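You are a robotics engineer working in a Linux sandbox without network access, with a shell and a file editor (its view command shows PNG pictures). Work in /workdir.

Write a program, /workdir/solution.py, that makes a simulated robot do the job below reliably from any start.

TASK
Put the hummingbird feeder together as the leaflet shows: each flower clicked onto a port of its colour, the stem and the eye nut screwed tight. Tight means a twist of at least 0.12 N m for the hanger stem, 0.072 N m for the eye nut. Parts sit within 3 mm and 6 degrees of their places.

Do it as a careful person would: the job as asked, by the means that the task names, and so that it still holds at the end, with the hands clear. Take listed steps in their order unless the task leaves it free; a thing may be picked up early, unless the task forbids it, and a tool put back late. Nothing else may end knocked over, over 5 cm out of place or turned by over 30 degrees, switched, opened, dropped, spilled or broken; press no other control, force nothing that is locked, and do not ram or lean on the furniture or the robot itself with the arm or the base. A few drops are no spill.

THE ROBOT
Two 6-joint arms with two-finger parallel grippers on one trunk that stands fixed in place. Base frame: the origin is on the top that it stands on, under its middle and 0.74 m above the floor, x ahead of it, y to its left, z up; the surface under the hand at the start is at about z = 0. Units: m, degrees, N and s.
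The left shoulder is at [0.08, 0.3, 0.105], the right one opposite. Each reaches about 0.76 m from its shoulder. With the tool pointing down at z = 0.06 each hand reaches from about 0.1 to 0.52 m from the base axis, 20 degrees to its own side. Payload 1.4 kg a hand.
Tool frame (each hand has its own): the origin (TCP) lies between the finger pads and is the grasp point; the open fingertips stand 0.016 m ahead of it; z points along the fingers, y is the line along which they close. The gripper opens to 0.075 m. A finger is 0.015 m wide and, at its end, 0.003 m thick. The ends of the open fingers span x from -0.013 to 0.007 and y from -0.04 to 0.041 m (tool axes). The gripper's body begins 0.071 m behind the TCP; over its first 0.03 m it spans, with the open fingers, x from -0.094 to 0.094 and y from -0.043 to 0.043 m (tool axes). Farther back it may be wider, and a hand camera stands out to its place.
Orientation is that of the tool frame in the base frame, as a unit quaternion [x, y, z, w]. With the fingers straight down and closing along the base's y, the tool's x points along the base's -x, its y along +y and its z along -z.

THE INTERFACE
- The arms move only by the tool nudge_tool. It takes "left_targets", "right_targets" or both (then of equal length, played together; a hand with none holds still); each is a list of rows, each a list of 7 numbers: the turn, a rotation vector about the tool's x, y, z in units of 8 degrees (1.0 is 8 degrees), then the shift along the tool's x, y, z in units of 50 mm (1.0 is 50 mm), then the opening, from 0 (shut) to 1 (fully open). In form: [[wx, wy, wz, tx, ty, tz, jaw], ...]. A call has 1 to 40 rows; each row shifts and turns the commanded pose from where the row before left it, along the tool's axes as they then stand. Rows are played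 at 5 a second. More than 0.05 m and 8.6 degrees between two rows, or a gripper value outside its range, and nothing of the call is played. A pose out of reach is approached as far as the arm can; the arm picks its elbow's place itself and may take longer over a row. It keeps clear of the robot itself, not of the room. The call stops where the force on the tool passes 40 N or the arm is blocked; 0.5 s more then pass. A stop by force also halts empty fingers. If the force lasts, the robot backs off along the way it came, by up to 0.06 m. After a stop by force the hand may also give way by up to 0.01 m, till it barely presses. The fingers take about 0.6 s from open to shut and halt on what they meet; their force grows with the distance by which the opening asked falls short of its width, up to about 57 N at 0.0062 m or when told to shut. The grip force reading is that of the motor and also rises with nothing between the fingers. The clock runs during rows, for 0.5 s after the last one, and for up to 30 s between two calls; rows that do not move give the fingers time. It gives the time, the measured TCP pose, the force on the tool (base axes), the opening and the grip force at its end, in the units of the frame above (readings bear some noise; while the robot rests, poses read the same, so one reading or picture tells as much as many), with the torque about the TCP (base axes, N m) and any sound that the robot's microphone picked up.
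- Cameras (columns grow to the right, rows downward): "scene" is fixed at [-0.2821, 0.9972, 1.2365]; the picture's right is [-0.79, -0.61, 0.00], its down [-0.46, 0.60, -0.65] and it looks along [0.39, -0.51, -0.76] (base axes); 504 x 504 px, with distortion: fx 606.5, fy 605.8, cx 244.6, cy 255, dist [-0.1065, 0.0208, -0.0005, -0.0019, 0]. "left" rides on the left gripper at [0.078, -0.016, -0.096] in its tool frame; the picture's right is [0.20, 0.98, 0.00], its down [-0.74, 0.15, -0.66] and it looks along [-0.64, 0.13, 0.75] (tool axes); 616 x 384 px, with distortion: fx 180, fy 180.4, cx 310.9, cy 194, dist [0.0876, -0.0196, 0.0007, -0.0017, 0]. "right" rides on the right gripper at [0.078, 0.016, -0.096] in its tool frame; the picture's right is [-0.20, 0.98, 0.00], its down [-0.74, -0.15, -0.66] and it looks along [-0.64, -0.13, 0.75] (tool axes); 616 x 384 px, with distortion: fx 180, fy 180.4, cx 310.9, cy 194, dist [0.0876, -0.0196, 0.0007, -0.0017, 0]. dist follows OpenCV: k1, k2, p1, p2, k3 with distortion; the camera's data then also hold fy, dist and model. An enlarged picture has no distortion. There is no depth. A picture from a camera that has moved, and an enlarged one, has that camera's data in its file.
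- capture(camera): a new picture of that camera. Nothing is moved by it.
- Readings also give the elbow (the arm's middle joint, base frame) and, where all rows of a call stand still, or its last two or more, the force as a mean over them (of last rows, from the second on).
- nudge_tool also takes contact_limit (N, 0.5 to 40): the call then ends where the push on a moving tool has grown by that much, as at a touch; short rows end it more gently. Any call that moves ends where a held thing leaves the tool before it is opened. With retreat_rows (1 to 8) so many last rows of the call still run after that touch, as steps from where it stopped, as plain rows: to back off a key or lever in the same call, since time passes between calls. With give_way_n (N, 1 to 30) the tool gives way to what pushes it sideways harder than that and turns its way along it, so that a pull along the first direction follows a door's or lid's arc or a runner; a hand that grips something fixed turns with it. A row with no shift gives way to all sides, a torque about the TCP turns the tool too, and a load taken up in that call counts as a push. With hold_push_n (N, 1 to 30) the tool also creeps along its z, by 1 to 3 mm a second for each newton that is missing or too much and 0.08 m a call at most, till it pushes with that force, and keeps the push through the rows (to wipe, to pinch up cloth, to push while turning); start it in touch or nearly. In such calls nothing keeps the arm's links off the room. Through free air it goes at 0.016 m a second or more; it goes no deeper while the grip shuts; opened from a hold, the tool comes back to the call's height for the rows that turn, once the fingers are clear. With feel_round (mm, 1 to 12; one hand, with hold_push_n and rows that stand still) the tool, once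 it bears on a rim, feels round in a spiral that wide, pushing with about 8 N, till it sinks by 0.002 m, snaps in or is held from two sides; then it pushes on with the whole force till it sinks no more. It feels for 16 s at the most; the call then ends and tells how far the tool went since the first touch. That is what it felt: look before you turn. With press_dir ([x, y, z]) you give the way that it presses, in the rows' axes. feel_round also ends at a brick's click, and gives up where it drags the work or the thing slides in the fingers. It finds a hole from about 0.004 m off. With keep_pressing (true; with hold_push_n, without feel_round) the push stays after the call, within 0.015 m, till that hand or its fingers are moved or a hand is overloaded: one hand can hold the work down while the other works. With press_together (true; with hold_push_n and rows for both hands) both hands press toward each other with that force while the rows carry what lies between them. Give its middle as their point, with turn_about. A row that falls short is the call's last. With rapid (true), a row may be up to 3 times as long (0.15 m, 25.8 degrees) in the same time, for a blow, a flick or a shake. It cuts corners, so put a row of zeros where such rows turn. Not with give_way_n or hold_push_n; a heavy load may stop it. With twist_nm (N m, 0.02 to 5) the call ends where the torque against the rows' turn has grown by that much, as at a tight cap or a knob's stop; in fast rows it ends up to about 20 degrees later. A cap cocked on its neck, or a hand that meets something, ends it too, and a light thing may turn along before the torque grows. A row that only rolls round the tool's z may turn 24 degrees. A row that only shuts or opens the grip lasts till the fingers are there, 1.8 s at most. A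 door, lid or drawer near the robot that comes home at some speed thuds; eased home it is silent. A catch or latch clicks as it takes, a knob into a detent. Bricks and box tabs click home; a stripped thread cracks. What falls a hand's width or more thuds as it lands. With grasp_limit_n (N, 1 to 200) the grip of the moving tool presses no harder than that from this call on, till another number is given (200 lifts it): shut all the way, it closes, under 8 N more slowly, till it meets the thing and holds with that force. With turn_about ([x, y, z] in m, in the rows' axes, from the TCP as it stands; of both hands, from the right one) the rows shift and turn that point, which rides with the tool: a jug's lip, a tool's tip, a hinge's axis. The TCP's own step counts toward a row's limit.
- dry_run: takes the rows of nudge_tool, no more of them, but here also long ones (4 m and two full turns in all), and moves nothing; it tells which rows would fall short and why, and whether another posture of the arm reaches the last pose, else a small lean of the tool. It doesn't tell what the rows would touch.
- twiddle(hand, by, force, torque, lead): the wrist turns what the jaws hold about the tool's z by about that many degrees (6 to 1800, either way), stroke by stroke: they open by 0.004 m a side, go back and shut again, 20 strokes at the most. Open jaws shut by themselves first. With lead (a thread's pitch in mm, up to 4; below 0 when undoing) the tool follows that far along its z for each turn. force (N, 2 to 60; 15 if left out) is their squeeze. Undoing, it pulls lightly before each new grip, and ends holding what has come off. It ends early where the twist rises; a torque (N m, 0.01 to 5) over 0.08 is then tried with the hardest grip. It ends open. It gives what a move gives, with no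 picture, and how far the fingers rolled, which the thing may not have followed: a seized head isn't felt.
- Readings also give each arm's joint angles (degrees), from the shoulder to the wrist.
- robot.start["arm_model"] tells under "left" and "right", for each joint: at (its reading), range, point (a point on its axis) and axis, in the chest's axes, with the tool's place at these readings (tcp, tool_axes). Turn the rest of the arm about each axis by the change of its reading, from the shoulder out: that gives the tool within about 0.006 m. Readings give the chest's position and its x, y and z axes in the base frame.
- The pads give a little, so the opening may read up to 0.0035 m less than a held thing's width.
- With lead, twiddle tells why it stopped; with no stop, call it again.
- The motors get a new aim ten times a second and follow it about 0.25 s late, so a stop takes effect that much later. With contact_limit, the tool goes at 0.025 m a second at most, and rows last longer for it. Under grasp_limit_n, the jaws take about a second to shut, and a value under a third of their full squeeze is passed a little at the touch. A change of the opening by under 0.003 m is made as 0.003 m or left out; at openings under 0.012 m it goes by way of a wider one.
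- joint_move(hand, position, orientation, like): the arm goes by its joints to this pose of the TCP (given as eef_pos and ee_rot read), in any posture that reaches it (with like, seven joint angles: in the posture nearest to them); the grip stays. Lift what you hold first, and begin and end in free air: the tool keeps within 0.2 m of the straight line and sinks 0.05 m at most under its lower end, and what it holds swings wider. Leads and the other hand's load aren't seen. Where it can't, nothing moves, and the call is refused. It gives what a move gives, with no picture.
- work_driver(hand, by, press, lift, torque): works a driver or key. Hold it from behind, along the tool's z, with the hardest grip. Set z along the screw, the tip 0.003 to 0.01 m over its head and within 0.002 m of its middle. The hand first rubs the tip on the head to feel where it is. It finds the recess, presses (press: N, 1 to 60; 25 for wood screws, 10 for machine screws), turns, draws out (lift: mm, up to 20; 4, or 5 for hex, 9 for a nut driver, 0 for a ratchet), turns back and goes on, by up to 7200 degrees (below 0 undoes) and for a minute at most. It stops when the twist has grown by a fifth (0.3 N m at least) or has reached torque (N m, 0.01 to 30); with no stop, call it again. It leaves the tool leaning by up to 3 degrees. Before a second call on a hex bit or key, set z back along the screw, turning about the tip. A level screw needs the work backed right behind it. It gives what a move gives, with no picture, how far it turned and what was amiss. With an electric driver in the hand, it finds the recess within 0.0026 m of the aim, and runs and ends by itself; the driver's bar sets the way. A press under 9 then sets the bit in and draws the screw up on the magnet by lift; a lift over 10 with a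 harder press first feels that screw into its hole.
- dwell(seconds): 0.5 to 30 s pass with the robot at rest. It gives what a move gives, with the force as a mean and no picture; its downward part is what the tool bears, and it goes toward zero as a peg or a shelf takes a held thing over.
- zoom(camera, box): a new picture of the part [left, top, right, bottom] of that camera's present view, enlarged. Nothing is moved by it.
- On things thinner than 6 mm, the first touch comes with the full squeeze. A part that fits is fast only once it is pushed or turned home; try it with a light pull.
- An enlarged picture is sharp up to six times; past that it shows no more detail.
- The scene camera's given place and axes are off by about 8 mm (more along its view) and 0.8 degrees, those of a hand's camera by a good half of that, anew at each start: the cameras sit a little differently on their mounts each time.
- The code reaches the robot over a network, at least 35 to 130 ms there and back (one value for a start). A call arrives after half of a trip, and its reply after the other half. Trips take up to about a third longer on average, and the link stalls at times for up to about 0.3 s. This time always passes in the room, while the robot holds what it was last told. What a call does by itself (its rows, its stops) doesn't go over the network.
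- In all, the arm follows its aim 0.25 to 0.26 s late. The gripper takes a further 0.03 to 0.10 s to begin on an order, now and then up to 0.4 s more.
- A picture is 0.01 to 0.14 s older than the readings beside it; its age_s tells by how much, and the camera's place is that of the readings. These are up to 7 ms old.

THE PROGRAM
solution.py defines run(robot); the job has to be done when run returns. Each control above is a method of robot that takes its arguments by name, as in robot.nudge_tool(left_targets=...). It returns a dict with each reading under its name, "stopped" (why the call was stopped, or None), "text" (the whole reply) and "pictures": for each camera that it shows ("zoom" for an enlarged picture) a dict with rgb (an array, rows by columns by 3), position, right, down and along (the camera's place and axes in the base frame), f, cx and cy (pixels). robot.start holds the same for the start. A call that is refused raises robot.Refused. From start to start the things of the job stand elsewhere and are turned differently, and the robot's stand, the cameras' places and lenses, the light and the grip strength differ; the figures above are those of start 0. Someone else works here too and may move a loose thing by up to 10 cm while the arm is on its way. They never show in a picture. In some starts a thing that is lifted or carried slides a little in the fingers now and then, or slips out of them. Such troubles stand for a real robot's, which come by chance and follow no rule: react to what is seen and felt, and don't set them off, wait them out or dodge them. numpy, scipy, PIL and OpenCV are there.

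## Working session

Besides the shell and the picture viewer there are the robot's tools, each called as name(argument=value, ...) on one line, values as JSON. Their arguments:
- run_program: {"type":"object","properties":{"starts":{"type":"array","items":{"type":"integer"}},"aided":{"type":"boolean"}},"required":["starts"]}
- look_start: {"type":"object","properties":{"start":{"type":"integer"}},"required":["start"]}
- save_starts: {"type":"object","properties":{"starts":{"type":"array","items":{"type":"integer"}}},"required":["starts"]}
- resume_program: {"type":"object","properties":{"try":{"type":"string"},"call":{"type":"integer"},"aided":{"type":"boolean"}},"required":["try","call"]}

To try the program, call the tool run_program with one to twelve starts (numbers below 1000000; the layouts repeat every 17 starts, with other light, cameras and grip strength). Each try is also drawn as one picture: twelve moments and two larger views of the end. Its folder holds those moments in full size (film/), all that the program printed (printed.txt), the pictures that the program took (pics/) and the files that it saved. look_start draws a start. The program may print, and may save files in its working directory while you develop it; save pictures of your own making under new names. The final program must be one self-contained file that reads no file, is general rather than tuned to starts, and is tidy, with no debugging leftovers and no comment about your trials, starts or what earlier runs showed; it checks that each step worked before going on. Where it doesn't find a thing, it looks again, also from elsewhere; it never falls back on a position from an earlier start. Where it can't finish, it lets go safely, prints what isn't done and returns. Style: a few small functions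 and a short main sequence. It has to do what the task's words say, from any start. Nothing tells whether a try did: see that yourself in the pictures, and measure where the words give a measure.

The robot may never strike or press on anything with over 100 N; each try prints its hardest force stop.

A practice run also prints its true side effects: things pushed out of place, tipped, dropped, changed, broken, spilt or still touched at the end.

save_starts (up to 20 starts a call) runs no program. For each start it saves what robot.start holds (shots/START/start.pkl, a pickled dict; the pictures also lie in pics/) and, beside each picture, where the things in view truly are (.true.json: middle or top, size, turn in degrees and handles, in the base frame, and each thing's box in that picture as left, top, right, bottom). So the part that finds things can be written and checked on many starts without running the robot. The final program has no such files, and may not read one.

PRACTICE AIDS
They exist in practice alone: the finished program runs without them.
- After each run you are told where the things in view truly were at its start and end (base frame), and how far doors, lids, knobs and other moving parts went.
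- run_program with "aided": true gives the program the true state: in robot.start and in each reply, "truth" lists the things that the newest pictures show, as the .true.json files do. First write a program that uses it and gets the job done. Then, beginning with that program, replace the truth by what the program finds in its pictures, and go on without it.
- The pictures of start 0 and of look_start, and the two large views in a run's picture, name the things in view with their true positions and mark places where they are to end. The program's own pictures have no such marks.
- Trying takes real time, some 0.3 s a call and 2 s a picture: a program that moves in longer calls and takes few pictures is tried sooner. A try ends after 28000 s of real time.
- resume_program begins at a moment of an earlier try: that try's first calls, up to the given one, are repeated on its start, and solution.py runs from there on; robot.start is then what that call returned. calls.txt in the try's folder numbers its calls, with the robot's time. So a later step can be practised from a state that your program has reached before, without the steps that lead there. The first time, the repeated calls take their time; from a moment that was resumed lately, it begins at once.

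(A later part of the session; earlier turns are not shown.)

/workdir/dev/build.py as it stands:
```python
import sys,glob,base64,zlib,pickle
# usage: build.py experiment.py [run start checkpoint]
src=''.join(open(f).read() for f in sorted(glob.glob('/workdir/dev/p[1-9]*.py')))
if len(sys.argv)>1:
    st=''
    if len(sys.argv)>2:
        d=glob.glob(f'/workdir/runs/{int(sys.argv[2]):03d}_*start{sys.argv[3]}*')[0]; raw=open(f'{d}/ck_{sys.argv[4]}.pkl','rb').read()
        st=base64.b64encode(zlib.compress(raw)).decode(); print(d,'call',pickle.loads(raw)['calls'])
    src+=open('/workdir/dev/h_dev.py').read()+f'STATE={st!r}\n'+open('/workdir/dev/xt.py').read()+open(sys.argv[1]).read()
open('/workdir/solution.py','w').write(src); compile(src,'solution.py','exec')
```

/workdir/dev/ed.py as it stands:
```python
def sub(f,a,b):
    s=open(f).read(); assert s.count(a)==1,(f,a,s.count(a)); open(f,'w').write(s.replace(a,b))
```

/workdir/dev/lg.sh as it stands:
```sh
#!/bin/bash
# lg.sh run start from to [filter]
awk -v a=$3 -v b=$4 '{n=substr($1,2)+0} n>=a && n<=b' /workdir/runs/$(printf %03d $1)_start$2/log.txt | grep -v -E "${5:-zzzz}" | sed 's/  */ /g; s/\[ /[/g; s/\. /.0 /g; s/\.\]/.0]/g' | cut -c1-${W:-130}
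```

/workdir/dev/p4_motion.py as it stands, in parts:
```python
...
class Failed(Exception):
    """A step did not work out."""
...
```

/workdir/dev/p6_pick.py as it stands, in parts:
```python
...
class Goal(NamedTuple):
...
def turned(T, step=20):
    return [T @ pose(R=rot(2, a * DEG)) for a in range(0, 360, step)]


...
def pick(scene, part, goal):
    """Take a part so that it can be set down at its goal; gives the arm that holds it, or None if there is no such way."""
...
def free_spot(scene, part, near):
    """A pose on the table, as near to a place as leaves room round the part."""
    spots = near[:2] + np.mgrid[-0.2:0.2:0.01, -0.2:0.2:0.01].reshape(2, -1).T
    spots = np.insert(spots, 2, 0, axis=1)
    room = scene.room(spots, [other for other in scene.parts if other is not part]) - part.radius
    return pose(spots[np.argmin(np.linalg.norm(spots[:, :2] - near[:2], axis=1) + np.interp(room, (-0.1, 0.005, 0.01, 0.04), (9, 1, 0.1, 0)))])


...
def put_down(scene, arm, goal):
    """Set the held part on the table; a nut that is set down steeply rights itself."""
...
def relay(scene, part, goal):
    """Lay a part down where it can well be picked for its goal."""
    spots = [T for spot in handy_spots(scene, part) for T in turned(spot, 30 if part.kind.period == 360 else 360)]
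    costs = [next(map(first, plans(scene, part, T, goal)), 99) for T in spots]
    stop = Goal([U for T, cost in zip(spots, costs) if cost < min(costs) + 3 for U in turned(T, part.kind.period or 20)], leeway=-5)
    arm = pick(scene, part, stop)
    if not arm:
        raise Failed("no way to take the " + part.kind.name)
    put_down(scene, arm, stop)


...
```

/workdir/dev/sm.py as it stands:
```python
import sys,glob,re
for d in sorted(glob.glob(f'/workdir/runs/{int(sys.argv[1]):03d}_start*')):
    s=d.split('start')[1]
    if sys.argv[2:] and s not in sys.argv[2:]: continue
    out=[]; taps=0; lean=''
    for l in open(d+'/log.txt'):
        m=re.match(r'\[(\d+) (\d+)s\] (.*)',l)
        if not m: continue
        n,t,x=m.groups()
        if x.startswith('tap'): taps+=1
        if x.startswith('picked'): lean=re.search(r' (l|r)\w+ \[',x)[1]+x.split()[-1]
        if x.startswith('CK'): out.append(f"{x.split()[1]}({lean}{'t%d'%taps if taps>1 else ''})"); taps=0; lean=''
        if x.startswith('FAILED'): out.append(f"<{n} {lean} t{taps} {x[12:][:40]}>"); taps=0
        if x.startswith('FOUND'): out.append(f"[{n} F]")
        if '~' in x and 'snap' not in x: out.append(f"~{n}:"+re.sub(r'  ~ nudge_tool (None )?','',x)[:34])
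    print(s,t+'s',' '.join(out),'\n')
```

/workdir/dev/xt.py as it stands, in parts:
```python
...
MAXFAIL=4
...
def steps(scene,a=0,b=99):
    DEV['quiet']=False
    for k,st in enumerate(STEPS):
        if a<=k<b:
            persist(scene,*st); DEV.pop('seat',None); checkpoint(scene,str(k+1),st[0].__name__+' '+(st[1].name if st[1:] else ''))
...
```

run_program(starts=[102,103,104,105,106,107,108,109,110,111,112,101])

```text
start 102: the program ran to its end; ended at 169 s after 115 calls; force stops 0; side effects: none; picture: runs/032_start102/film.png
truly, at the start (base frame, m): nectar basin middle [0.288, 0.194, 0.042], turned -93.0 degrees; perch ring middle [0.297, 0.489, 0.006], turned -83.0 degrees; feeder cover middle [0.279, -0.076, 0.011], turned -96.0 degrees; sealing ring middle [0.01, 0.469, 0.004], turned -52.0 degrees; rain guard middle [0.457, 0.111, 0.014], turned -86.0 degrees; ant moat middle [0.441, -0.027, 0.013], turned -74.0 degrees; yellow feeding flower middle [0.575, -0.065, 0.006], turned 72.0 degrees; white feeding flower middle [0.045, -0.117, 0.006], turned -17.0 degrees; yellow feeding flower middle [0.327, -0.225, 0.006], turned -50.0 degrees; white feeding flower middle [0.155, 0.148, 0.006], turned -115.0 degrees; yellow feeding flower middle [0.457, -0.183, 0.006], turned 39.0 degrees; white feeding flower middle [0.069, 0.102, 0.006], turned -110.0 degrees; hanger stem middle [0.295, 0.66, 0.061], turned -90.0 degrees; eye nut middle [0.425, 0.733, 0.013], turned 108.0 degrees; leaflet middle [0.614, 0.452, 0.133], turned -85.0 degrees; notched upright middle [0.365, -0.715, 0.043], turned -82.0 degrees
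truly, at the end (base frame, m): nectar basin middle [0.288, 0.194, 0.042], turned -93.0 degrees; perch ring middle [0.29, 0.193, 0.036], turned 176.0 degrees; feeder cover middle [0.279, -0.076, 0.011], turned -96.0 degrees; sealing ring middle [0.01, 0.469, 0.004], turned -52.0 degrees; rain guard middle [0.457, 0.111, 0.014], turned -86.0 degrees; ant moat middle [0.441, -0.027, 0.013], turned -74.0 degrees; yellow feeding flower middle [0.575, -0.065, 0.006], turned 72.0 degrees; white feeding flower middle [0.045, -0.117, 0.006], turned -17.0 degrees; yellow feeding flower middle [0.327, -0.225, 0.006], turned -50.0 degrees; white feeding flower middle [0.155, 0.148, 0.006], turned -115.0 degrees; white feeding flower middle [0.069, 0.102, 0.006], turned -110.0 degrees; hanger stem middle [0.295, 0.66, 0.061], turned -90.0 degrees; eye nut middle [0.425, 0.733, 0.013], turned 108.0 degrees; green treat drum middle [0.255, -0.725, 0.019], turned -83.0 degrees; notched upright middle [0.365, -0.715, 0.043], turned -82.0 degrees; treat cup middle [0.135, -0.77, 0.018], turned -90.0 degrees
dropped perch ring 15
last CK e fails 0 real 433 cpu 76 rss 195

start 103: the program ran to its end; ended at 114 s after 89 calls; force stops 0; side effects: none; picture: runs/032_start103/film.png
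truly, at the start (base frame, m): nectar basin middle [0.258, -0.185, 0.042], turned 174.0 degrees; perch ring middle [0.245, 0.098, 0.006], turned 172.0 degrees; feeder cover middle [0.123, -0.473, 0.011], turned -96.0 degrees; sealing ring middle [0.307, 0.342, 0.004], turned 32.0 degrees; rain guard middle [0.455, -0.381, 0.014], turned -57.0 degrees; ant moat middle [0.183, -0.672, 0.013], turned -84.0 degrees; yellow feeding flower middle [0.319, -0.56, 0.006], turned 1.0 degrees; white feeding flower middle [0.34, -0.649, 0.006], turned -96.0 degrees; yellow feeding flower middle [0.293, -0.474, 0.006], turned -79.0 degrees; white feeding flower middle [0.406, -0.65, 0.006], turned -8.0 degrees; yellow feeding flower middle [0.499, -0.606, 0.006], turned 159.0 degrees; white feeding flower middle [0.136, -0.337, 0.006], turned -126.0 degrees; hanger stem middle [0.333, 0.266, 0.061], turned -93.0 degrees; eye nut middle [0.419, 0.038, 0.013], turned -1.0 degrees; leaflet middle [0.585, 0.007, 0.133], turned -101.0 degrees
truly, at the end (base frame, m): nectar basin middle [0.259, -0.184, 0.042], turned 174.0 degrees; perch ring middle [0.257, -0.185, 0.036], turned 137.0 degrees; feeder cover middle [0.123, -0.473, 0.011], turned -96.0 degrees; sealing ring middle [0.307, 0.342, 0.004], turned 32.0 degrees; rain guard middle [0.455, -0.381, 0.014], turned -57.0 degrees; ant moat middle [0.183, -0.672, 0.013], turned -84.0 degrees; yellow feeding flower middle [0.319, -0.56, 0.006], turned 1.0 degrees; white feeding flower middle [0.34, -0.649, 0.006], turned -96.0 degrees; yellow feeding flower middle [0.293, -0.474, 0.006], turned -79.0 degrees; white feeding flower middle [0.406, -0.65, 0.006], turned -8.0 degrees; yellow feeding flower middle [0.499, -0.606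, 0.006], turned 159.0 degrees; white feeding flower middle [0.136, -0.337, 0.006], turned -126.0 degrees; hanger stem middle [0.333, 0.266, 0.061], turned -93.0 degrees; eye nut middle [0.419, 0.038, 0.013], turned -1.0 degrees
dropped perch ring 45
last CK e fails 0 real 298 cpu 32 rss 167

start 104: the program ran to its end; ended at 130 s after 102 calls; force stops 0; side effects: none; picture: runs/032_start104/film.png
truly, at the start (base frame, m): nectar basin middle [0.274, 0.04, 0.042], turned -68.0 degrees; perch ring middle [0.303, 0.274, 0.006], turned 89.0 degrees; feeder cover middle [0.278, -0.187, 0.011], turned 91.0 degrees; sealing ring middle [0.144, 0.43, 0.004], turned -49.0 degrees; rain guard middle [0.551, -0.089, 0.014], turned -136.0 degrees; ant moat middle [0.412, -0.296, 0.013], turned -16.0 degrees; yellow feeding flower middle [0.435, -0.421, 0.006], turned -79.0 degrees; white feeding flower middle [0.151, -0.265, 0.006], turned 47.0 degrees; yellow feeding flower middle [0.212, -0.308, 0.006], turned -4.0 degrees; white feeding flower middle [0.537, -0.29, 0.006], turned -71.0 degrees; yellow feeding flower middle [0.221, -0.372, 0.006], turned -177.0 degrees; white feeding flower middle [0.101, -0.061, 0.006], turned 81.0 degrees; hanger stem middle [0.308, 0.418, 0.061], turned -119.0 degrees; eye nut middle [0.231, 0.486, 0.013], turned 149.0 degrees; leaflet middle [0.574, 0.27, 0.133], turned -100.0 degrees
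truly, at the end (base frame, m): nectar basin middle [0.274, 0.04, 0.042], turned -68.0 degrees; perch ring middle [0.274, 0.039, 0.036], turned 45.0 degrees; feeder cover middle [0.278, -0.187, 0.011], turned 91.0 degrees; sealing ring middle [0.144, 0.43, 0.004], turned -49.0 degrees; rain guard middle [0.551, -0.089, 0.014], turned -136.0 degrees; ant moat middle [0.412, -0.296, 0.013], turned -16.0 degrees; yellow feeding flower middle [0.435, -0.421, 0.006], turned -79.0 degrees; white feeding flower middle [0.151, -0.265, 0.006], turned 47.0 degrees; yellow feeding flower middle [0.212, -0.308, 0.006], turned -4.0 degrees; white feeding flower middle [0.537, -0.29, 0.006], turned -71.0 degrees; yellow feeding flower middle [0.221, -0.372, 0.006], turned -177.0 degrees; white feeding flower middle [0.101, -0.061, 0.006], turned 81.0 degrees; hanger stem middle [0.308, 0.418, 0.061], turned -119.0 degrees; eye nut middle [0.231, 0.486, 0.013], turned 149.0 degrees; leaflet middle [0.574, 0.27, 0.133], turned -100.0 degrees
dropped perch ring 80
last CK e fails 0 real 331 cpu 34 rss 167

start 105: the program ran to its end; ended at 211 s after 147 calls; force stops 0; side effects: none; picture: runs/032_start105/film.png
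truly, at the start (base frame, m): nectar basin middle [0.365, -0.157, 0.042], turned -179.0 degrees; perch ring middle [0.24, 0.104, 0.006], turned 82.0 degrees; feeder cover middle [0.232, -0.418, 0.011], turned -53.0 degrees; sealing ring middle [0.452, 0.136, 0.004], turned -126.0 degrees; rain guard middle [0.587, -0.308, 0.014], turned 75.0 degrees; ant moat middle [0.5, -0.454, 0.013], turned 171.0 degrees; yellow feeding flower middle [0.18, -0.578, 0.006], turned 147.0 degrees; white feeding flower middle [0.245, -0.696, 0.006], turned 165.0 degrees; yellow feeding flower middle [0.406, -0.496, 0.006], turned 154.0 degrees; white feeding flower middle [0.494, -0.595, 0.006], turned -105.0 degrees; yellow feeding flower middle [0.601, -0.483, 0.006], turned -34.0 degrees; white feeding flower middle [0.199, -0.639, 0.006], turned 139.0 degrees; hanger stem middle [0.427, 0.22, 0.061], turned -84.0 degrees; eye nut middle [0.351, 0.331, 0.013], turned -173.0 degrees; leaflet middle [0.603, 0.032, 0.133], turned -86.0 degrees
truly, at the end (base frame, m): nectar basin middle [0.365, -0.163, 0.042], turned -179.0 degrees; perch ring middle [0.365, -0.162, 0.036], turned 78.0 degrees; feeder cover middle [0.232, -0.418, 0.011], turned -53.0 degrees; sealing ring middle [0.452, 0.136, 0.004], turned -126.0 degrees; rain guard middle [0.587, -0.308, 0.014], turned 75.0 degrees; ant moat middle [0.5, -0.454, 0.013], turned 171.0 degrees; yellow feeding flower middle [0.18, -0.578, 0.006], turned 147.0 degrees; white feeding flower middle [0.245, -0.696, 0.006], turned 165.0 degrees; yellow feeding flower middle [0.406, -0.496, 0.006], turned 154.0 degrees; white feeding flower middle [0.494, -0.595, 0.006], turned -105.0 degrees; yellow feeding flower middle [0.601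, -0.483, 0.006], turned -34.0 degrees; white feeding flower middle [0.199, -0.639, 0.006], turned 139.0 degrees; hanger stem middle [0.427, 0.22, 0.061], turned -84.0 degrees; eye nut middle [0.351, 0.331, 0.013], turned -173.0 degrees
dropped perch ring 125
last CK e fails 2 real 460 cpu 72 rss 195

start 106: the program ran to its end; ended at 157 s after 115 calls; force stops 0; side effects: none; picture: runs/032_start106/film.png
truly, at the start (base frame, m): nectar basin middle [0.278, -0.224, 0.042], turned -87.0 degrees; perch ring middle [0.301, 0.008, 0.006], turned -76.0 degrees; feeder cover middle [0.235, -0.45, 0.011], turned -70.0 degrees; sealing ring middle [0.123, -0.054, 0.004], turned 161.0 degrees; rain guard middle [0.462, -0.369, 0.014], turned -95.0 degrees; ant moat middle [0.418, -0.504, 0.013], turned -79.0 degrees; yellow feeding flower middle [0.401, -0.589, 0.006], turned 157.0 degrees; white feeding flower middle [0.113, -0.589, 0.006], turned 178.0 degrees; yellow feeding flower middle [0.291, -0.688, 0.006], turned -142.0 degrees; white feeding flower middle [0.043, -0.443, 0.006], turned 107.0 degrees; yellow feeding flower middle [0.278, -0.611, 0.006], turned 2.0 degrees; white feeding flower middle [0.444, -0.67, 0.006], turned 65.0 degrees; hanger stem middle [0.218, 0.206, 0.061], turned -129.0 degrees; eye nut middle [0.061, 0.106, 0.013], turned -164.0 degrees; leaflet middle [0.571, -0.076, 0.133], turned -89.0 degrees
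truly, at the end (base frame, m): nectar basin middle [0.278, -0.224, 0.042], turned -87.0 degrees; perch ring middle [0.277, -0.226, 0.036], turned -105.0 degrees; feeder cover middle [0.277, -0.225, 0.053], turned -64.0 degrees; sealing ring middle [0.123, -0.054, 0.004], turned 161.0 degrees; rain guard middle [0.462, -0.369, 0.014], turned -95.0 degrees; ant moat middle [0.418, -0.504, 0.013], turned -79.0 degrees; yellow feeding flower middle [0.401, -0.589, 0.006], turned 157.0 degrees; white feeding flower middle [0.113, -0.589, 0.006], turned 178.0 degrees; white feeding flower middle [0.043, -0.443, 0.006], turned 107.0 degrees; yellow feeding flower middle [0.278, -0.611, 0.006], turned 2.0 degrees; white feeding flower middle [0.444, -0.67, 0.006], turned 65.0 degrees; eye nut middle [0.061, 0.106, 0.013], turned -164.0 degrees
dropped cover 8
last CK e fails 0 real 371 cpu 33 rss 167

start 107: the program ran to its end; ended at 169 s after 130 calls; force stops 0; side effects: none; picture: runs/032_start107/film.png
truly, at the start (base frame, m): nectar basin middle [0.257, 0.265, 0.042], turned -97.0 degrees; perch ring middle [0.136, 0.527, 0.006], turned 65.0 degrees; feeder cover middle [0.185, 0.057, 0.011], turned -103.0 degrees; sealing ring middle [0.031, 0.749, 0.004], turned -169.0 degrees; rain guard middle [0.522, 0.183, 0.014], turned 138.0 degrees; ant moat middle [0.454, 0.007, 0.013], turned 89.0 degrees; yellow feeding flower middle [0.304, -0.275, 0.006], turned 73.0 degrees; white feeding flower middle [0.252, -0.17, 0.006], turned -89.0 degrees; yellow feeding flower middle [0.333, -0.064, 0.006], turned 46.0 degrees; white feeding flower middle [0.259, -0.081, 0.006], turned -89.0 degrees; yellow feeding flower middle [0.141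, -0.117, 0.006], turned 165.0 degrees; white feeding flower middle [0.419, -0.205, 0.006], turned 9.0 degrees; hanger stem middle [0.322, 0.574, 0.061], turned -96.0 degrees; eye nut middle [0.387, 0.729, 0.013], turned -171.0 degrees; leaflet middle [0.558, 0.52, 0.133], turned -89.0 degrees; notched upright middle [0.315, -0.665, 0.043], turned -82.0 degrees
truly, at the end (base frame, m): nectar basin middle [0.257, 0.265, 0.042], turned -97.0 degrees; perch ring middle [0.258, 0.267, 0.036], turned -8.0 degrees; feeder cover middle [0.256, 0.266, 0.053], turned -46.0 degrees; sealing ring middle [0.031, 0.749, 0.004], turned -169.0 degrees; rain guard middle [0.522, 0.183, 0.014], turned 138.0 degrees; ant moat middle [0.38, 0.38, 0.013], turned 161.0 degrees; yellow feeding flower middle [0.304, -0.275, 0.006], turned 73.0 degrees; white feeding flower middle [0.252, -0.17, 0.006], turned -89.0 degrees; yellow feeding flower middle [0.333, -0.064, 0.006], turned 46.0 degrees; white feeding flower middle [0.259, -0.081, 0.006], turned -89.0 degrees; yellow feeding flower middle [0.141, -0.117, 0.006], turned 165.0 degrees; white feeding flower middle [0.419, -0.205, 0.006], turned 9.0 degrees; hanger stem middle [0.322, 0.574, 0.061], turned -96.0 degrees; eye nut middle [0.387, 0.729, 0.013], turned -171.0 degrees; notched upright middle [0.315, -0.665, 0.043], turned -82.0 degrees; green treat drum middle [0.205, -0.675, 0.019], turned -83.0 degrees
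dropped ant moat 85
last CK e fails 0 real 404 cpu 38 rss 167

start 108: the program ran to its end; ended at 246 s after 208 calls; force stops 0; side effects: none; picture: runs/032_start108/film.png
truly, at the start (base frame, m): nectar basin middle [0.243, -0.113, 0.042], turned -169.0 degrees; perch ring middle [0.305, 0.149, 0.006], turned -169.0 degrees; feeder cover middle [0.224, -0.349, 0.011], turned -103.0 degrees; sealing ring middle [0.07, 0.049, 0.004], turned -76.0 degrees; rain guard middle [0.422, -0.28, 0.014], turned -91.0 degrees; ant moat middle [0.556, -0.466, 0.013], turned 136.0 degrees; yellow feeding flower middle [0.208, -0.51, 0.006], turned -169.0 degrees; white feeding flower middle [0.354, -0.42, 0.006], turned 2.0 degrees; yellow feeding flower middle [0.239, -0.604, 0.006], turned -29.0 degrees; white feeding flower middle [0.423, -0.433, 0.006], turned -144.0 degrees; yellow feeding flower middle [0.596, -0.221, 0.006], turned -34.0 degrees; white feeding flower middle [0.438, -0.085, 0.006], turned -121.0 degrees; hanger stem middle [0.342, 0.315, 0.061], turned -96.0 degrees; eye nut middle [0.048, 0.136, 0.013], turned 145.0 degrees; leaflet middle [0.626, 0.071, 0.133], turned -88.0 degrees
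truly, at the end (base frame, m): nectar basin middle [0.24, 0.017, 0.042], turned -169.0 degrees; perch ring middle [0.24, 0.018, 0.036], turned 150.0 degrees; feeder cover middle [0.24, 0.018, 0.053], turned 30.0 degrees; sealing ring middle [0.07, 0.049, 0.004], turned -76.0 degrees; rain guard middle [0.422, -0.28, 0.014], turned -91.0 degrees; ant moat middle [0.556, -0.466, 0.013], turned 136.0 degrees; yellow feeding flower middle [0.208, -0.51, 0.006], turned -169.0 degrees; white feeding flower middle [0.354, -0.42, 0.006], turned 2.0 degrees; yellow feeding flower middle [0.239, -0.604, 0.006], turned -29.0 degrees; white feeding flower middle [0.423, -0.433, 0.006], turned -144.0 degrees; yellow feeding flower middle [0.266, -0.028, 0.054], turned -14.0 degrees; white feeding flower middle [0.438, -0.085, 0.006], turned -121.0 degrees; hanger stem middle [0.342, 0.315, 0.061], turned -96.0 degrees; eye nut middle [0.048, 0.136, 0.013], turned 145.0 degrees
dropped cover 60
last CK e fails 1 real 554 cpu 38 rss 166

start 109: the program ran to its end; ended at 203 s after 149 calls; force stops 0; side effects: none; picture: runs/032_start109/film.png
truly, at the start (base frame, m): nectar basin middle [0.175, -0.111, 0.042], turned -91.0 degrees; perch ring middle [0.29, 0.176, 0.006], turned 2.0 degrees; feeder cover middle [0.269, -0.325, 0.011], turned 97.0 degrees; sealing ring middle [0.146, 0.215, 0.004], turned 148.0 degrees; rain guard middle [0.445, -0.234, 0.014], turned -96.0 degrees; ant moat middle [0.547, -0.392, 0.013], turned -11.0 degrees; yellow feeding flower middle [0.112, -0.536, 0.006], turned -24.0 degrees; white feeding flower middle [0.122, -0.394, 0.006], turned -13.0 degrees; yellow feeding flower middle [0.232, -0.509, 0.006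], turned -81.0 degrees; white feeding flower middle [0.56, -0.227, 0.006], turned 47.0 degrees; yellow feeding flower middle [0.339, -0.508, 0.006], turned 154.0 degrees; white feeding flower middle [0.405, -0.462, 0.006], turned -52.0 degrees; hanger stem middle [0.248, 0.346, 0.061], turned -122.0 degrees; eye nut middle [0.125, 0.116, 0.013], turned -149.0 degrees; leaflet middle [0.584, 0.073, 0.133], turned -99.0 degrees
truly, at the end (base frame, m): nectar basin middle [0.175, -0.111, 0.042], turned -91.0 degrees; perch ring middle [0.175, -0.11, 0.036], turned -13.0 degrees; feeder cover middle [0.175, -0.112, 0.053], turned -134.0 degrees; sealing ring middle [0.146, 0.215, 0.004], turned 148.0 degrees; rain guard middle [0.445, -0.234, 0.014], turned -96.0 degrees; ant moat middle [0.547, -0.392, 0.013], turned -11.0 degrees; yellow feeding flower middle [0.112, -0.536, 0.006], turned -24.0 degrees; white feeding flower middle [0.122, -0.394, 0.006], turned -13.0 degrees; yellow feeding flower middle [0.232, -0.509, 0.006], turned -81.0 degrees; white feeding flower middle [0.56, -0.227, 0.006], turned 47.0 degrees; yellow feeding flower middle [0.339, -0.508, 0.006], turned 154.0 degrees; white feeding flower middle [0.405, -0.462, 0.006], turned -52.0 degrees; hanger stem middle [0.248, 0.346, 0.061], turned -122.0 degrees; eye nut middle [0.125, 0.116, 0.013], turned -149.0 degrees
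dropped cover 95
last CK e fails 0 real 491 cpu 76 rss 195

start 110: the program ran to its end; ended at 152 s after 122 calls; force stops 0; side effects: none; picture: runs/032_start110/film.png
truly, at the start (base frame, m): nectar basin middle [0.324, 0.216, 0.042], turned -106.0 degrees; perch ring middle [0.206, 0.494, 0.006], turned -4.0 degrees; feeder cover middle [0.204, -0.026, 0.011], turned 130.0 degrees; sealing ring middle [0.282, 0.725, 0.004], turned 33.0 degrees; rain guard middle [0.591, 0.073, 0.014], turned -134.0 degrees; ant moat middle [0.337, -0.304, 0.013], turned -46.0 degrees; yellow feeding flower middle [0.553, -0.189, 0.006], turned 82.0 degrees; white feeding flower middle [0.404, 0.032, 0.006], turned 149.0 degrees; yellow feeding flower middle [0.164, -0.178, 0.006], turned 5.0 degrees; white feeding flower middle [0.097, 0.179, 0.006], turned -9.0 degrees; yellow feeding flower middle [0.55, -0.043, 0.006], turned 83.0 degrees; white feeding flower middle [0.478, -0.061, 0.006], turned -112.0 degrees; hanger stem middle [0.391, 0.586, 0.061], turned -53.0 degrees; eye nut middle [0.343, 0.682, 0.013], turned -147.0 degrees; leaflet middle [0.624, 0.444, 0.133], turned -89.0 degrees; notched upright middle [0.365, -0.715, 0.043], turned -82.0 degrees
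truly, at the end (base frame, m): nectar basin middle [0.324, 0.216, 0.042], turned -106.0 degrees; perch ring middle [0.325, 0.217, 0.036], turned -91.0 degrees; feeder cover middle [0.323, 0.217, 0.053], turned -131.0 degrees; sealing ring middle [0.282, 0.725, 0.004], turned 33.0 degrees; rain guard middle [0.591, 0.073, 0.014], turned -134.0 degrees; ant moat middle [0.337, -0.304, 0.013], turned -46.0 degrees; yellow feeding flower middle [0.553, -0.189, 0.006], turned 82.0 degrees; white feeding flower middle [0.404, 0.032, 0.006], turned 149.0 degrees; yellow feeding flower middle [0.164, -0.178, 0.006], turned 5.0 degrees; yellow feeding flower middle [0.55, -0.043, 0.006], turned 83.0 degrees; white feeding flower middle [0.478, -0.061, 0.006], turned -112.0 degrees; hanger stem middle [0.391, 0.586, 0.061], turned -53.0 degrees; eye nut middle [0.343, 0.682, 0.013], turned -147.0 degrees; green treat drum middle [0.255, -0.725, 0.019], turned -83.0 degrees; notched upright middle [0.365, -0.715, 0.043], turned -82.0 degrees; treat cup middle [0.135, -0.77, 0.018], turned -90.0 degrees
dropped cover 135
last CK e fails 0 real 389 cpu 35 rss 167

start 111: the program ran to its end; ended at 191 s after 132 calls; force stops 0; side effects: none; picture: runs/032_start111/film.png
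truly, at the start (base frame, m): nectar basin middle [0.304, -0.192, 0.042], turned -92.0 degrees; perch ring middle [0.26, 0.026, 0.006], turned 83.0 degrees; feeder cover middle [0.294, -0.401, 0.011], turned -76.0 degrees; sealing ring middle [0.176, 0.238, 0.004], turned 22.0 degrees; rain guard middle [0.524, -0.335, 0.014], turned 99.0 degrees; ant moat middle [0.469, -0.53, 0.013], turned 43.0 degrees; yellow feeding flower middle [0.129, -0.469, 0.006], turned -29.0 degrees; white feeding flower middle [0.315, -0.61, 0.006], turned -117.0 degrees; yellow feeding flower middle [0.394, -0.613, 0.006], turned 153.0 degrees; white feeding flower middle [0.027, -0.61, 0.006], turned 121.0 degrees; yellow feeding flower middle [0.303, -0.542, 0.006], turned -93.0 degrees; white feeding flower middle [0.122, -0.619, 0.006], turned 170.0 degrees; hanger stem middle [0.487, 0.229, 0.061], turned -56.0 degrees; eye nut middle [0.277, 0.287, 0.013], turned -5.0 degrees; leaflet middle [0.63, 0.039, 0.133], turned -87.0 degrees
truly, at the end (base frame, m): nectar basin middle [0.304, -0.192, 0.042], turned -92.0 degrees; perch ring middle [0.304, -0.192, 0.036], turned 32.0 degrees; feeder cover middle [0.294, -0.401, 0.011], turned -76.0 degrees; sealing ring middle [0.176, 0.238, 0.004], turned 22.0 degrees; rain guard middle [0.524, -0.335, 0.014], turned 99.0 degrees; ant moat middle [0.469, -0.53, 0.013], turned 43.0 degrees; yellow feeding flower middle [0.129, -0.469, 0.006], turned -29.0 degrees; white feeding flower middle [0.315, -0.61, 0.006], turned -117.0 degrees; yellow feeding flower middle [0.394, -0.613, 0.006], turned 153.0 degrees; white feeding flower middle [0.027, -0.61, 0.006], turned 121.0 degrees; yellow feeding flower middle [0.303, -0.542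, 0.006], turned -93.0 degrees; white feeding flower middle [0.122, -0.619, 0.006], turned 170.0 degrees; hanger stem middle [0.359, 0.308, 0.061], turned 81.0 degrees; eye nut middle [0.277, 0.287, 0.013], turned -5.0 degrees; leaflet middle [0.63, 0.039, 0.133], turned -87.0 degrees
dropped hanger stem 250
lution.py", line 1727, in _fi
    if DEV['fails']>MAXFAIL: raise RuntimeError('too many failures')
                             ^^^^^^^^^^^^^^^^^^^^^^^^^^^^^^^^^^^^^^^
RuntimeError: too many failures

last CK d fails 4 real 455 cpu 78 rss 195

start 112: the program ran to its end; ended at 168 s after 133 calls; force stops 0; side effects: none; picture: runs/032_start112/film.png
truly, at the start (base frame, m): nectar basin middle [0.262, 0.205, 0.042], turned -78.0 degrees; perch ring middle [0.353, 0.449, 0.006], turned 89.0 degrees; feeder cover middle [0.162, -0.01, 0.011], turned 164.0 degrees; sealing ring middle [0.064, 0.458, 0.004], turned 47.0 degrees; rain guard middle [0.451, 0.094, 0.014], turned -170.0 degrees; ant moat middle [0.517, -0.073, 0.013], turned 41.0 degrees; yellow feeding flower middle [0.186, -0.252, 0.006], turned -49.0 degrees; white feeding flower middle [0.128, -0.147, 0.006], turned 161.0 degrees; yellow feeding flower middle [0.444, -0.178, 0.006], turned 127.0 degrees; white feeding flower middle [0.247, -0.154, 0.006], turned 95.0 degrees; yellow feeding flower middle [0.34, -0.28, 0.006], turned 80.0 degrees; white feeding flower middle [0.254, -0.204, 0.006], turned 21.0 degrees; hanger stem middle [0.467, 0.587, 0.061], turned -74.0 degrees; eye nut middle [0.26, 0.6, 0.013], turned 61.0 degrees; leaflet middle [0.64, 0.389, 0.133], turned -90.0 degrees
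truly, at the end (base frame, m): nectar basin middle [0.262, 0.205, 0.042], turned -78.0 degrees; perch ring middle [0.263, 0.205, 0.036], turned 34.0 degrees; feeder cover middle [0.262, 0.206, 0.053], turned -167.0 degrees; sealing ring middle [0.064, 0.458, 0.004], turned 47.0 degrees; rain guard middle [0.377, 0.377, 0.014], turned -136.0 degrees; ant moat middle [0.517, -0.073, 0.013], turned 41.0 degrees; yellow feeding flower middle [0.186, -0.252, 0.006], turned -49.0 degrees; white feeding flower middle [0.128, -0.147, 0.006], turned 161.0 degrees; yellow feeding flower middle [0.444, -0.178, 0.006], turned 127.0 degrees; white feeding flower middle [0.247, -0.154, 0.006], turned 95.0 degrees; yellow feeding flower middle [0.34, -0.28, 0.006], turned 80.0 degrees; white feeding flower middle [0.254, -0.204, 0.006], turned 21.0 degrees; hanger stem middle [0.467, 0.587, 0.061], turned -74.0 degrees; eye nut middle [0.26, 0.6, 0.013], turned 61.0 degrees; green treat drum middle [0.255, -0.725, 0.019], turned -83.0 degrees; notched upright middle [0.365, -0.715, 0.043], turned -82.0 degrees
dropped rain guard 100
last CK e fails 0 real 397 cpu 37 rss 167

start 101: the program ran to its end; ended at 213 s after 152 calls; force stops 0; side effects: none; picture: runs/032_start101/film.png
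truly, at the start (base frame, m): nectar basin middle [0.295, -0.231, 0.042], turned -93.0 degrees; perch ring middle [0.232, 0.038, 0.006], turned -86.0 degrees; feeder cover middle [0.275, -0.438, 0.011], turned -101.0 degrees; sealing ring middle [0.307, 0.211, 0.004], turned -177.0 degrees; rain guard middle [0.488, -0.405, 0.014], turned 91.0 degrees; ant moat middle [0.097, -0.514, 0.013], turned 172.0 degrees; yellow feeding flower middle [0.148, -0.437, 0.006], turned -156.0 degrees; white feeding flower middle [0.546, -0.508, 0.006], turned -138.0 degrees; yellow feeding flower middle [0.326, -0.581, 0.006], turned -99.0 degrees; white feeding flower middle [0.052, -0.706, 0.006], turned 106.0 degrees; yellow feeding flower middle [0.105, -0.64, 0.006], turned 105.0 degrees; white feeding flower middle [0.441, -0.576, 0.006], turned 98.0 degrees; hanger stem middle [0.434, 0.17, 0.061], turned -57.0 degrees; eye nut middle [0.127, 0.197, 0.013], turned -111.0 degrees; leaflet middle [0.562, -0.095, 0.133], turned -95.0 degrees
truly, at the end (base frame, m): nectar basin middle [0.295, -0.231, 0.042], turned -93.0 degrees; perch ring middle [0.293, -0.232, 0.036], turned -114.0 degrees; feeder cover middle [0.275, -0.438, 0.011], turned -101.0 degrees; sealing ring middle [0.307, 0.211, 0.004], turned -177.0 degrees; rain guard middle [0.488, -0.405, 0.014], turned 91.0 degrees; ant moat middle [0.097, -0.514, 0.013], turned 172.0 degrees; yellow feeding flower middle [0.148, -0.437, 0.006], turned -156.0 degrees; white feeding flower middle [0.546, -0.508, 0.006], turned -138.0 degrees; yellow feeding flower middle [0.326, -0.581, 0.006], turned -99.0 degrees; white feeding flower middle [0.052, -0.706, 0.006], turned 106.0 degrees; yellow feeding flower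 middle [0.105, -0.64, 0.006], turned 105.0 degrees; white feeding flower middle [0.441, -0.576, 0.006], turned 98.0 degrees; hanger stem middle [0.374, -0.36, 0.061], turned -38.0 degrees; eye nut middle [0.127, 0.197, 0.013], turned -111.0 degrees
dropped hanger stem 201
last CK e fails 0 real 495 cpu 76 rss 196
```

```bash
cd /workdir/dev; python3 sm.py 32;  W=200 ./lg.sh 32 111 79 140 'creep' | head -50;  W=200 ./lg.sh 32 105 85 135 'creep' | head -40; W=200 ./lg.sh 32 108 150 190 'creep' | head -40
```

```text
101 213s 0() 1(r0) d(r7) [131 F] e(r0) 

102 169s 0() d(l0) [86 F] 1(l20) e() 

103 114s 0() d(r1) [53 F] 1(r11) e() 

104 130s 0() d(l0) [53 F] 1(l18) e() 

105 211s 0() ~84:stopped in row 5 (right hand): the <84 r1 t0 perch ring slipped out of the fingers> [89 F] <95 r1 t0 perch ring is not as it was left> [100 F] d(r1) [118 F] 1(r6) e() 

106 157s 0() 1(r0) d(r0) [85 F] 2(r28) e() 

107 169s 0() 1(l1) 2(l1) d(l24) [112 F] e(l1) 

108 246s 0() 1(l0) d(r0) [87 F] 2(r0) ~124:stopped in row 6 (right hand): the <124 r7 t0 basin slipped out of the fingers> [127 F] 3(r7) 4(r1) e() 

109 203s 0() 1(l0) d(r0) [120 F] 2(r16) e() 

110 152s 0() 1(l0) d(l1) [92 F] 2(l17) e() 

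111 191s 0() 1(r1) d(l39) [115 F] <132 l32 t0 ay to take the hanger stem> <132 l32 t0 ay to take the hanger stem> <132 l32 t0 ay to take the hanger stem> <132 l32 t0 ay to take the hanger stem> 

112 168s 0() 1(l0) 2(l0) d(l32) [113 F] e(l5) 

[80 128s] held 0.96 width 4.0 [-3.1 100.2 14.8] tilt [-0.4 -0.3]
[80 128s] picked perch ring right [260.7 23.8] lean 1
[82 132s] travel right [1.0 1.0 26.0 -29.0 -0.0 -7.0] lean 0
[83 132s] held 0.97 width 4.0 [-3.3 100.1 15.3] tilt [-0.0 -0.2]
[83 132s] look basin True [304.6 -196.2 -0.5] tilt [-0.1 -0.0 ]
[83 132s] bring right [0.0 1.0 26.0 -29.0 0.0 -7.0] lean 0 w 4.0
[86 135s] held 0.99 width 4.0 [-3.3 100.2 15.4] tilt [-0.8 -0.8]
[86 135s] look basin True [304.0 -194.4 -0.6] tilt [-0.2 0.0 ]
[88 137s] held 0.97 width 4.0 [-3.3 100.2 15.4] tilt [-0.4 -0.5]
[88 137s] look basin True [303.9 -194.4 -0.6] tilt [-0.1 -0.0 ]
[90 139s] aligned [-0.0 0.1 14.2] tilt [0.1 -0.0 ] F [-0.9, -0.5, 0.7]
[91 141s] tap [-0.1 0.6 5.8] tilt [0.1 -0.0 ] F [0.2, -0.9, 2.0]
[92 142s] slid [-0.6 0.5 0.5] tilt [0.1 -0.0 ] F [0.6, -1.1, 7.7]
[95 146s] look perch ring True [303.0 -193.6 31.3] tilt [-0.0 0.1]
[95 146s] look basin True [303.8 -193.8 0.1] tilt [-0.2 -0.3]
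[95 146s] CK 1 mount perch ring real 389 cpu 72
[97 149s] travel right [-45.0 -10.0 8.0 -10.0 0.0 0.0] lean 10
[98 149s] grasp left [-8.0 13.0 18.0 -68.0 -5.0 -8.0] 1 l40:10.0
[100 153s] travel left [-8.0 11.0 11.0 -59.0 -5.0 -8.0] lean 41
[101 153s] look hanger stem True [490.7 228.9 1.8] tilt [-1.3 -0.0 ]
[104 156s] look hanger stem True [491.5 229.0 1.8] tilt [-1.2 0.1]
[109 161s] held 0.68 width 20.9 [48.4 2.5 59.4] tilt [-1.0 -1.4]
[109 161s] picked hanger stem left [491.5 229.0 ] lean 39
[111 164s] travel left [-32.0 16.0 -4.0 -44.0 -19.0 -25.0] lean 38
[112 165s] DROPPED hanger stem 250 [405.0 34.3 71.6]
[112 165s] CK d real 413 cpu 72
[114 168s] travel left [-50.0 0.0 0.0 -6.0 0.0 -90.0] lean 10
[115 168s] FOUND lying stem [396.6 76.2 0.0 ]
[116 168s] grasp left [-21.0 14.0 26.0 -58.0 -25.0 -50.0] 1 l32:10.0
[118 172s] travel left [-20.0 11.0 20.0 -49.0 -25.0 -50.0] lean 32
[119 172s] look lying stem True [397.4 78.4 0.6] tilt [-0.0 -0.0]
[121 173s] look lying stem True [397.3 79.0 0.9] tilt [0.0 -0.0]
[126 178s] held 0.99 width 20.9 [-42.5 0.7 48.2] tilt [1.0 0.3]
[126 178s] picked lying stem left [397.3 79.0 ] lean 32
[128 186s] travel left [34.0 23.0 24.0 -20.0 -57.0 59.0] lean 60
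[132 191s] look hanger stem True [360.3 305.5 0.6] tilt [-0.1 1.4]
[132 191s] put down
[132 191s] grasp None None 0
[132 191s] no direct pick
[132 191s] FAILED: no way to take the hanger stem
[132 191s] grasp None None 0
[132 191s] no direct pick
[132 191s] FAILED: no way to take the hanger stem
[132 191s] grasp None None 0
[132 191s] no direct pick
[132 191s] FAILED: no way to take the hanger stem
[132 191s] grasp None None 0
[132 191s] no direct pick
[132 191s] FAILED: no way to take the hanger stem
[132 191s] Traceback (most recent call last):
[86 137s] travel right [-45.0 -10.0 8.0 -10.0 0.0 0.0] lean 10
[88 140s] travel left [-50.0 0.0 0.0 -6.0 0.0 0.0] lean 12
[89 140s] FOUND perch ring [288.7 68.6 0.0 ]
[91 144s] travel left [45.0 -10.0 8.0 -10.0 0.0 0.0] lean 18
[92 144s] grasp right [75.0 38.0 -12.0 -27.0 0.0 14.0] 1 r0:10.0
[94 148s] travel right [75.0 37.0 -19.0 -19.0 0.0 14.0] lean 1
[95 148s] look perch ring False [288.7 68.6 0.0 ] tilt [0.0 0.0]
[95 148s] FAILED: the perch ring is not as it was left
[97 152s] travel right [-45.0 -10.0 8.0 -10.0 0.0 0.0] lean 11
[99 157s] travel left [-50.0 0.0 0.0 -6.0 0.0 -90.0] lean 12
[100 157s] FOUND perch ring [319.0 139.0 0.0]
[102 162s] travel left [45.0 -10.0 8.0 -10.0 0.0 0.0] lean 19
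[103 162s] grasp right [55.0 34.0 -4.0 -30.0 0.0 -86.0] 1 r0:10.0
[105 166s] travel right [55.0 32.0 -11.0 -22.0 0.0 -86.0] lean 0
[106 166s] look perch ring True [316.1 139.8 0.4] tilt [-0.4 0.1]
[108 168s] look perch ring True [316.1 139.7 0.6] tilt [-0.4 0.1]
[112 172s] held 0.98 width 4.1 [-2.9 100.2 15.1] tilt [-0.1 0.5]
[112 172s] picked perch ring right [316.1 139.7] lean 1
[114 175s] travel right [27.0 27.0 -6.0 -21.0 0.0 -16.0] lean 1
[115 176s] DROPPED perch ring 125 [349.4 -40.6 55.5]
[115 176s] CK d real 410 cpu 71
[117 179s] travel right [25.0 0.0 0.0 -6.0 0.0 -90.0] lean 7
[118 179s] FOUND perch ring [347.8 -14.9 23.9]
[119 179s] grasp right [63.0 26.0 3.0 -25.0 -2.0 33.0] 1 r5:10.0
[121 184s] travel right [64.0 26.0 -6.0 -16.0 -2.0 32.0] lean 5
[122 184s] look perch ring True [347.8 -16.3 23.2] tilt [-1.7 12.6]
[124 186s] look perch ring True [347.7 -16.4 23.6] tilt [-1.8 12.4]
[130 193s] held 0.87 width 4.6 [3.5 -101.0 16.7] tilt [-1.7 12.5]
[130 193s] picked perch ring right [347.7 -16.4] lean 6
[132 195s] travel right [43.0 11.0 14.0 -33.0 1.0 5.0] lean 8
[133 195s] held 0.87 width 4.6 [3.5 -101.1 16.8] tilt [0.4 -0.5]
[133 195s] look basin True [372.7 -170.1 0.1] tilt [-0.5 -0.1]
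[133 195s] bring right [43.0 11.0 14.0 -33.0 2.0 5.0] lean 8 w 4.6
[150 184s] felt [596.7 -220.6 2.1] 8.8
[154 187s] held 1.00 width 26.1 [5.7 0.0 19.6] tilt [-0.0 0.0]
[156 189s] held 1.00 width 26.1 [5.7 0.0 19.6] tilt [-0.1 -0.0 ]
[156 189s] picked yellow flower right [596.7 -220.6] lean 40
[158 193s] travel right [7.0 -26.0 58.0 -66.0 -15.0 -20.0] lean 41
[162 198s] look yellow flower True [312.8 -301.9 0.9] tilt [-0.0 0.0]
[162 198s] put down
[163 198s] grasp right [1.0 14.0 25.0 -34.0 1.0 15.0] 1 r0:10.0
[165 200s] travel right [1.0 11.0 19.0 -25.0 1.0 15.0] lean 0
[166 200s] look yellow flower True [313.3 -301.8 0.5] tilt [-0.0 -0.0]
[168 202s] look yellow flower True [314.0 -302.8 0.2] tilt [-0.0 0.0]
[169 204s] felt [313.3 -302.8 1.3] 8.4
[173 207s] held 1.00 width 26.4 [0.3 0.0 15.3] tilt [-0.0 -0.0]
[175 209s] held 1.00 width 26.4 [0.3 0.0 15.4] tilt [0.2 -0.3]
[175 209s] picked yellow flower right [313.3 -302.8] lean 1
[177 212s] travel right [51.0 28.0 -11.0 -13.0 2.0 6.0] lean 0
[178 212s] held 1.00 width 26.4 [0.4 -0.1 15.6] tilt [-0.4 -0.1]
[178 212s] look basin True [241.9 18.1 1.4] tilt [0.2 -0.1]
[178 212s] bring right [51.0 29.0 -12.0 -13.0 1.0 6.0] lean 0 w 26.4
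[181 215s] held 1.00 width 26.4 [0.4 -0.2 15.6] tilt [0.9 -1.0 ]
[181 215s] look basin True [241.1 18.2 1.3] tilt [0.1 -0.0 ]
[183 217s] held 1.00 width 26.4 [0.4 -0.1 15.5] tilt [0.6 -0.2]
[183 217s] look basin True [240.5 18.4 1.6] tilt [0.0 -0.1]
[188 222s] held 1.00 width 26.4 [0.4 -0.1 15.5] tilt [0.9 -0.8]
[188 222s] look basin True [240.7 18.2 1.2] tilt [0.2 0.0 ]
[190 224s] held 1.00 width 26.4 [0.4 -0.1 15.5] tilt [0.6 0.2]
[190 224s] look basin True [240.6 18.5 1.5] tilt [0.1 -0.0 ]
```

```bash
cd /workdir/dev; python3 - <<'E'
from ed import sub
sub('p6_pick.py','''    """Lay a part down where it can well be picked for its goal."""''','''    """Lay a part down where it can well be picked for its goal, or else where both arms reach it."""''')
sub('p6_pick.py','''    stop = Goal([U for T, cost in zip(spots, costs) if cost < min(costs) + 3 for U in turned(T, part.kind.period or 20)], leeway=-5)
    arm = pick(scene, part, stop)
    if not arm:
        raise Failed("no way to take the " + part.kind.name)
    put_down(scene, arm, stop)
''','''    good = [U for T, cost in zip(spots, costs) if cost < min(costs) + 3 for U in turned(T, part.kind.period or 20)]
    for poses in (good, turned(free_spot(scene, part, np.array([0.3, 0])))):
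        stop = Goal(poses, leeway=-5)
        arm = pick(scene, part, stop)
        if arm:
            return put_down(scene, arm, stop)
    raise Failed("no way to take the " + part.kind.name)
''')
E
grep -h "twist True" /workdir/runs/030_start*/log.txt | cut -c1-120; cat > x14.py <<'E'
V=2; MAXFAIL=5
def body(scene):
    steps(scene,3,4)
E
python3 build.py x14.py 30 108 3
```

```text
[510 655s] twist True 18 [-0.03, 0.07, 0.37] 0.22 150.9
[743 964s] twist True 14 [-0.04, 0.24, 0.5] 0.23 202.3
[571 732s] twist True 15 [-0.01, 0.16, 0.3] 0.22 150.9
[829 1065s] twist True 12 [-0.02, 0.25, 0.46] 0.23 205.4
[546 665s] twist True 16 [0.04, 0.25, 0.44] 0.21 151.5
[809 997s] twist True 12 [-0.04, -0.02, 0.3] 0.27 203.7
[533 661s] twist True 16 [-0.05, 0.06, 0.3] 0.22 151.2
[791 983s] twist True 12 [-0.05, 0.22, 0.52] 0.29 203.0
[561 707s] twist True 16 [0.07, 0.22, 0.4] 0.3 151.0
[789 996s] twist True 12 [-0.02, 0.16, 0.45] 0.23 200.7
[535 712s] twist True 18 [-0.04, 0.1, 0.29] 0.23 152.9
[868 1183s] twist True 14 [-0.02, 0.25, 0.44] 0.25 201.7
[712 879s] twist True 18 [-0.05, 0.05, 0.34] 0.24 151.7
[1021 1278s] twist True 14 [0.02, 0.06, 0.45] 0.06 202.5
[674 740s] twist True 18 [-0.05, 0.03, 0.4] 0.23 153.6
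[895 1037s] twist True 14 [-0.07, 0.18, 0.48] 0.15 202.0
[519 622s] twist True 18 [-0.04, 0.04, 0.39] 0.15 152.0
[848 1021s] twist True 14 [-0.05, -0.04, 0.32] 0.13 203.4
[488 636s] twist True 16 [0.08, 0.25, 0.43] 0.24 150.8
[763 996s] twist True 14 [-0.06, 0.2, 0.4] 0.12 201.8
[524 645s] twist True 16 [0.07, 0.1, 0.42] 0.19 152.0
[773 963s] twist True 12 [-0.06, 0.18, 0.4] 0.2 202.0
/workdir/runs/030_start108 call 128
```

resume_program(try="030_start108", call=128)

```text
start 108: the program ran to its end; ended at 227 s after 65 calls; force stops 0; side effects: none; picture: runs/033_start108/film.png
truly, at the start (base frame, m): nectar basin middle [0.243, -0.113, 0.042], turned -169.0 degrees; perch ring middle [0.305, 0.149, 0.006], turned -169.0 degrees; feeder cover middle [0.224, -0.349, 0.011], turned -103.0 degrees; sealing ring middle [0.07, 0.049, 0.004], turned -76.0 degrees; rain guard middle [0.422, -0.28, 0.014], turned -91.0 degrees; ant moat middle [0.556, -0.466, 0.013], turned 136.0 degrees; yellow feeding flower middle [0.208, -0.51, 0.006], turned -169.0 degrees; white feeding flower middle [0.354, -0.42, 0.006], turned 2.0 degrees; yellow feeding flower middle [0.239, -0.604, 0.006], turned -29.0 degrees; white feeding flower middle [0.423, -0.433, 0.006], turned -144.0 degrees; yellow feeding flower middle [0.596, -0.221, 0.006], turned -34.0 degrees; white feeding flower middle [0.438, -0.085, 0.006], turned -121.0 degrees; hanger stem middle [0.342, 0.315, 0.061], turned -96.0 degrees; eye nut middle [0.048, 0.136, 0.013], turned 145.0 degrees; leaflet middle [0.626, 0.071, 0.133], turned -88.0 degrees
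truly, at the end (base frame, m): nectar basin middle [0.24, 0.018, 0.042], turned -147.0 degrees; perch ring middle [0.24, 0.019, 0.036], turned 170.0 degrees; feeder cover middle [0.24, 0.018, 0.053], turned -10.0 degrees; sealing ring middle [0.07, 0.049, 0.004], turned -76.0 degrees; rain guard middle [0.422, -0.28, 0.014], turned -91.0 degrees; ant moat middle [0.556, -0.466, 0.013], turned 136.0 degrees; yellow feeding flower middle [0.208, -0.51, 0.006], turned -169.0 degrees; yellow feeding flower middle [0.239, -0.604, 0.006], turned -29.0 degrees; yellow feeding flower middle [0.231, -0.034, 0.053], turned -14.0 degrees; white feeding flower middle [0.438, -0.085, 0.006], turned -121.0 degrees; hanger stem middle [0.342, 0.315, 0.061], turned -96.0 degrees; eye nut middle [0.048, 0.136, 0.013], turned 145.0 degrees; leaflet middle [0.626, 0.071, 0.133], turned -88.0 degrees
last CK 4 fails 0 real 294 cpu 3 rss 109
```

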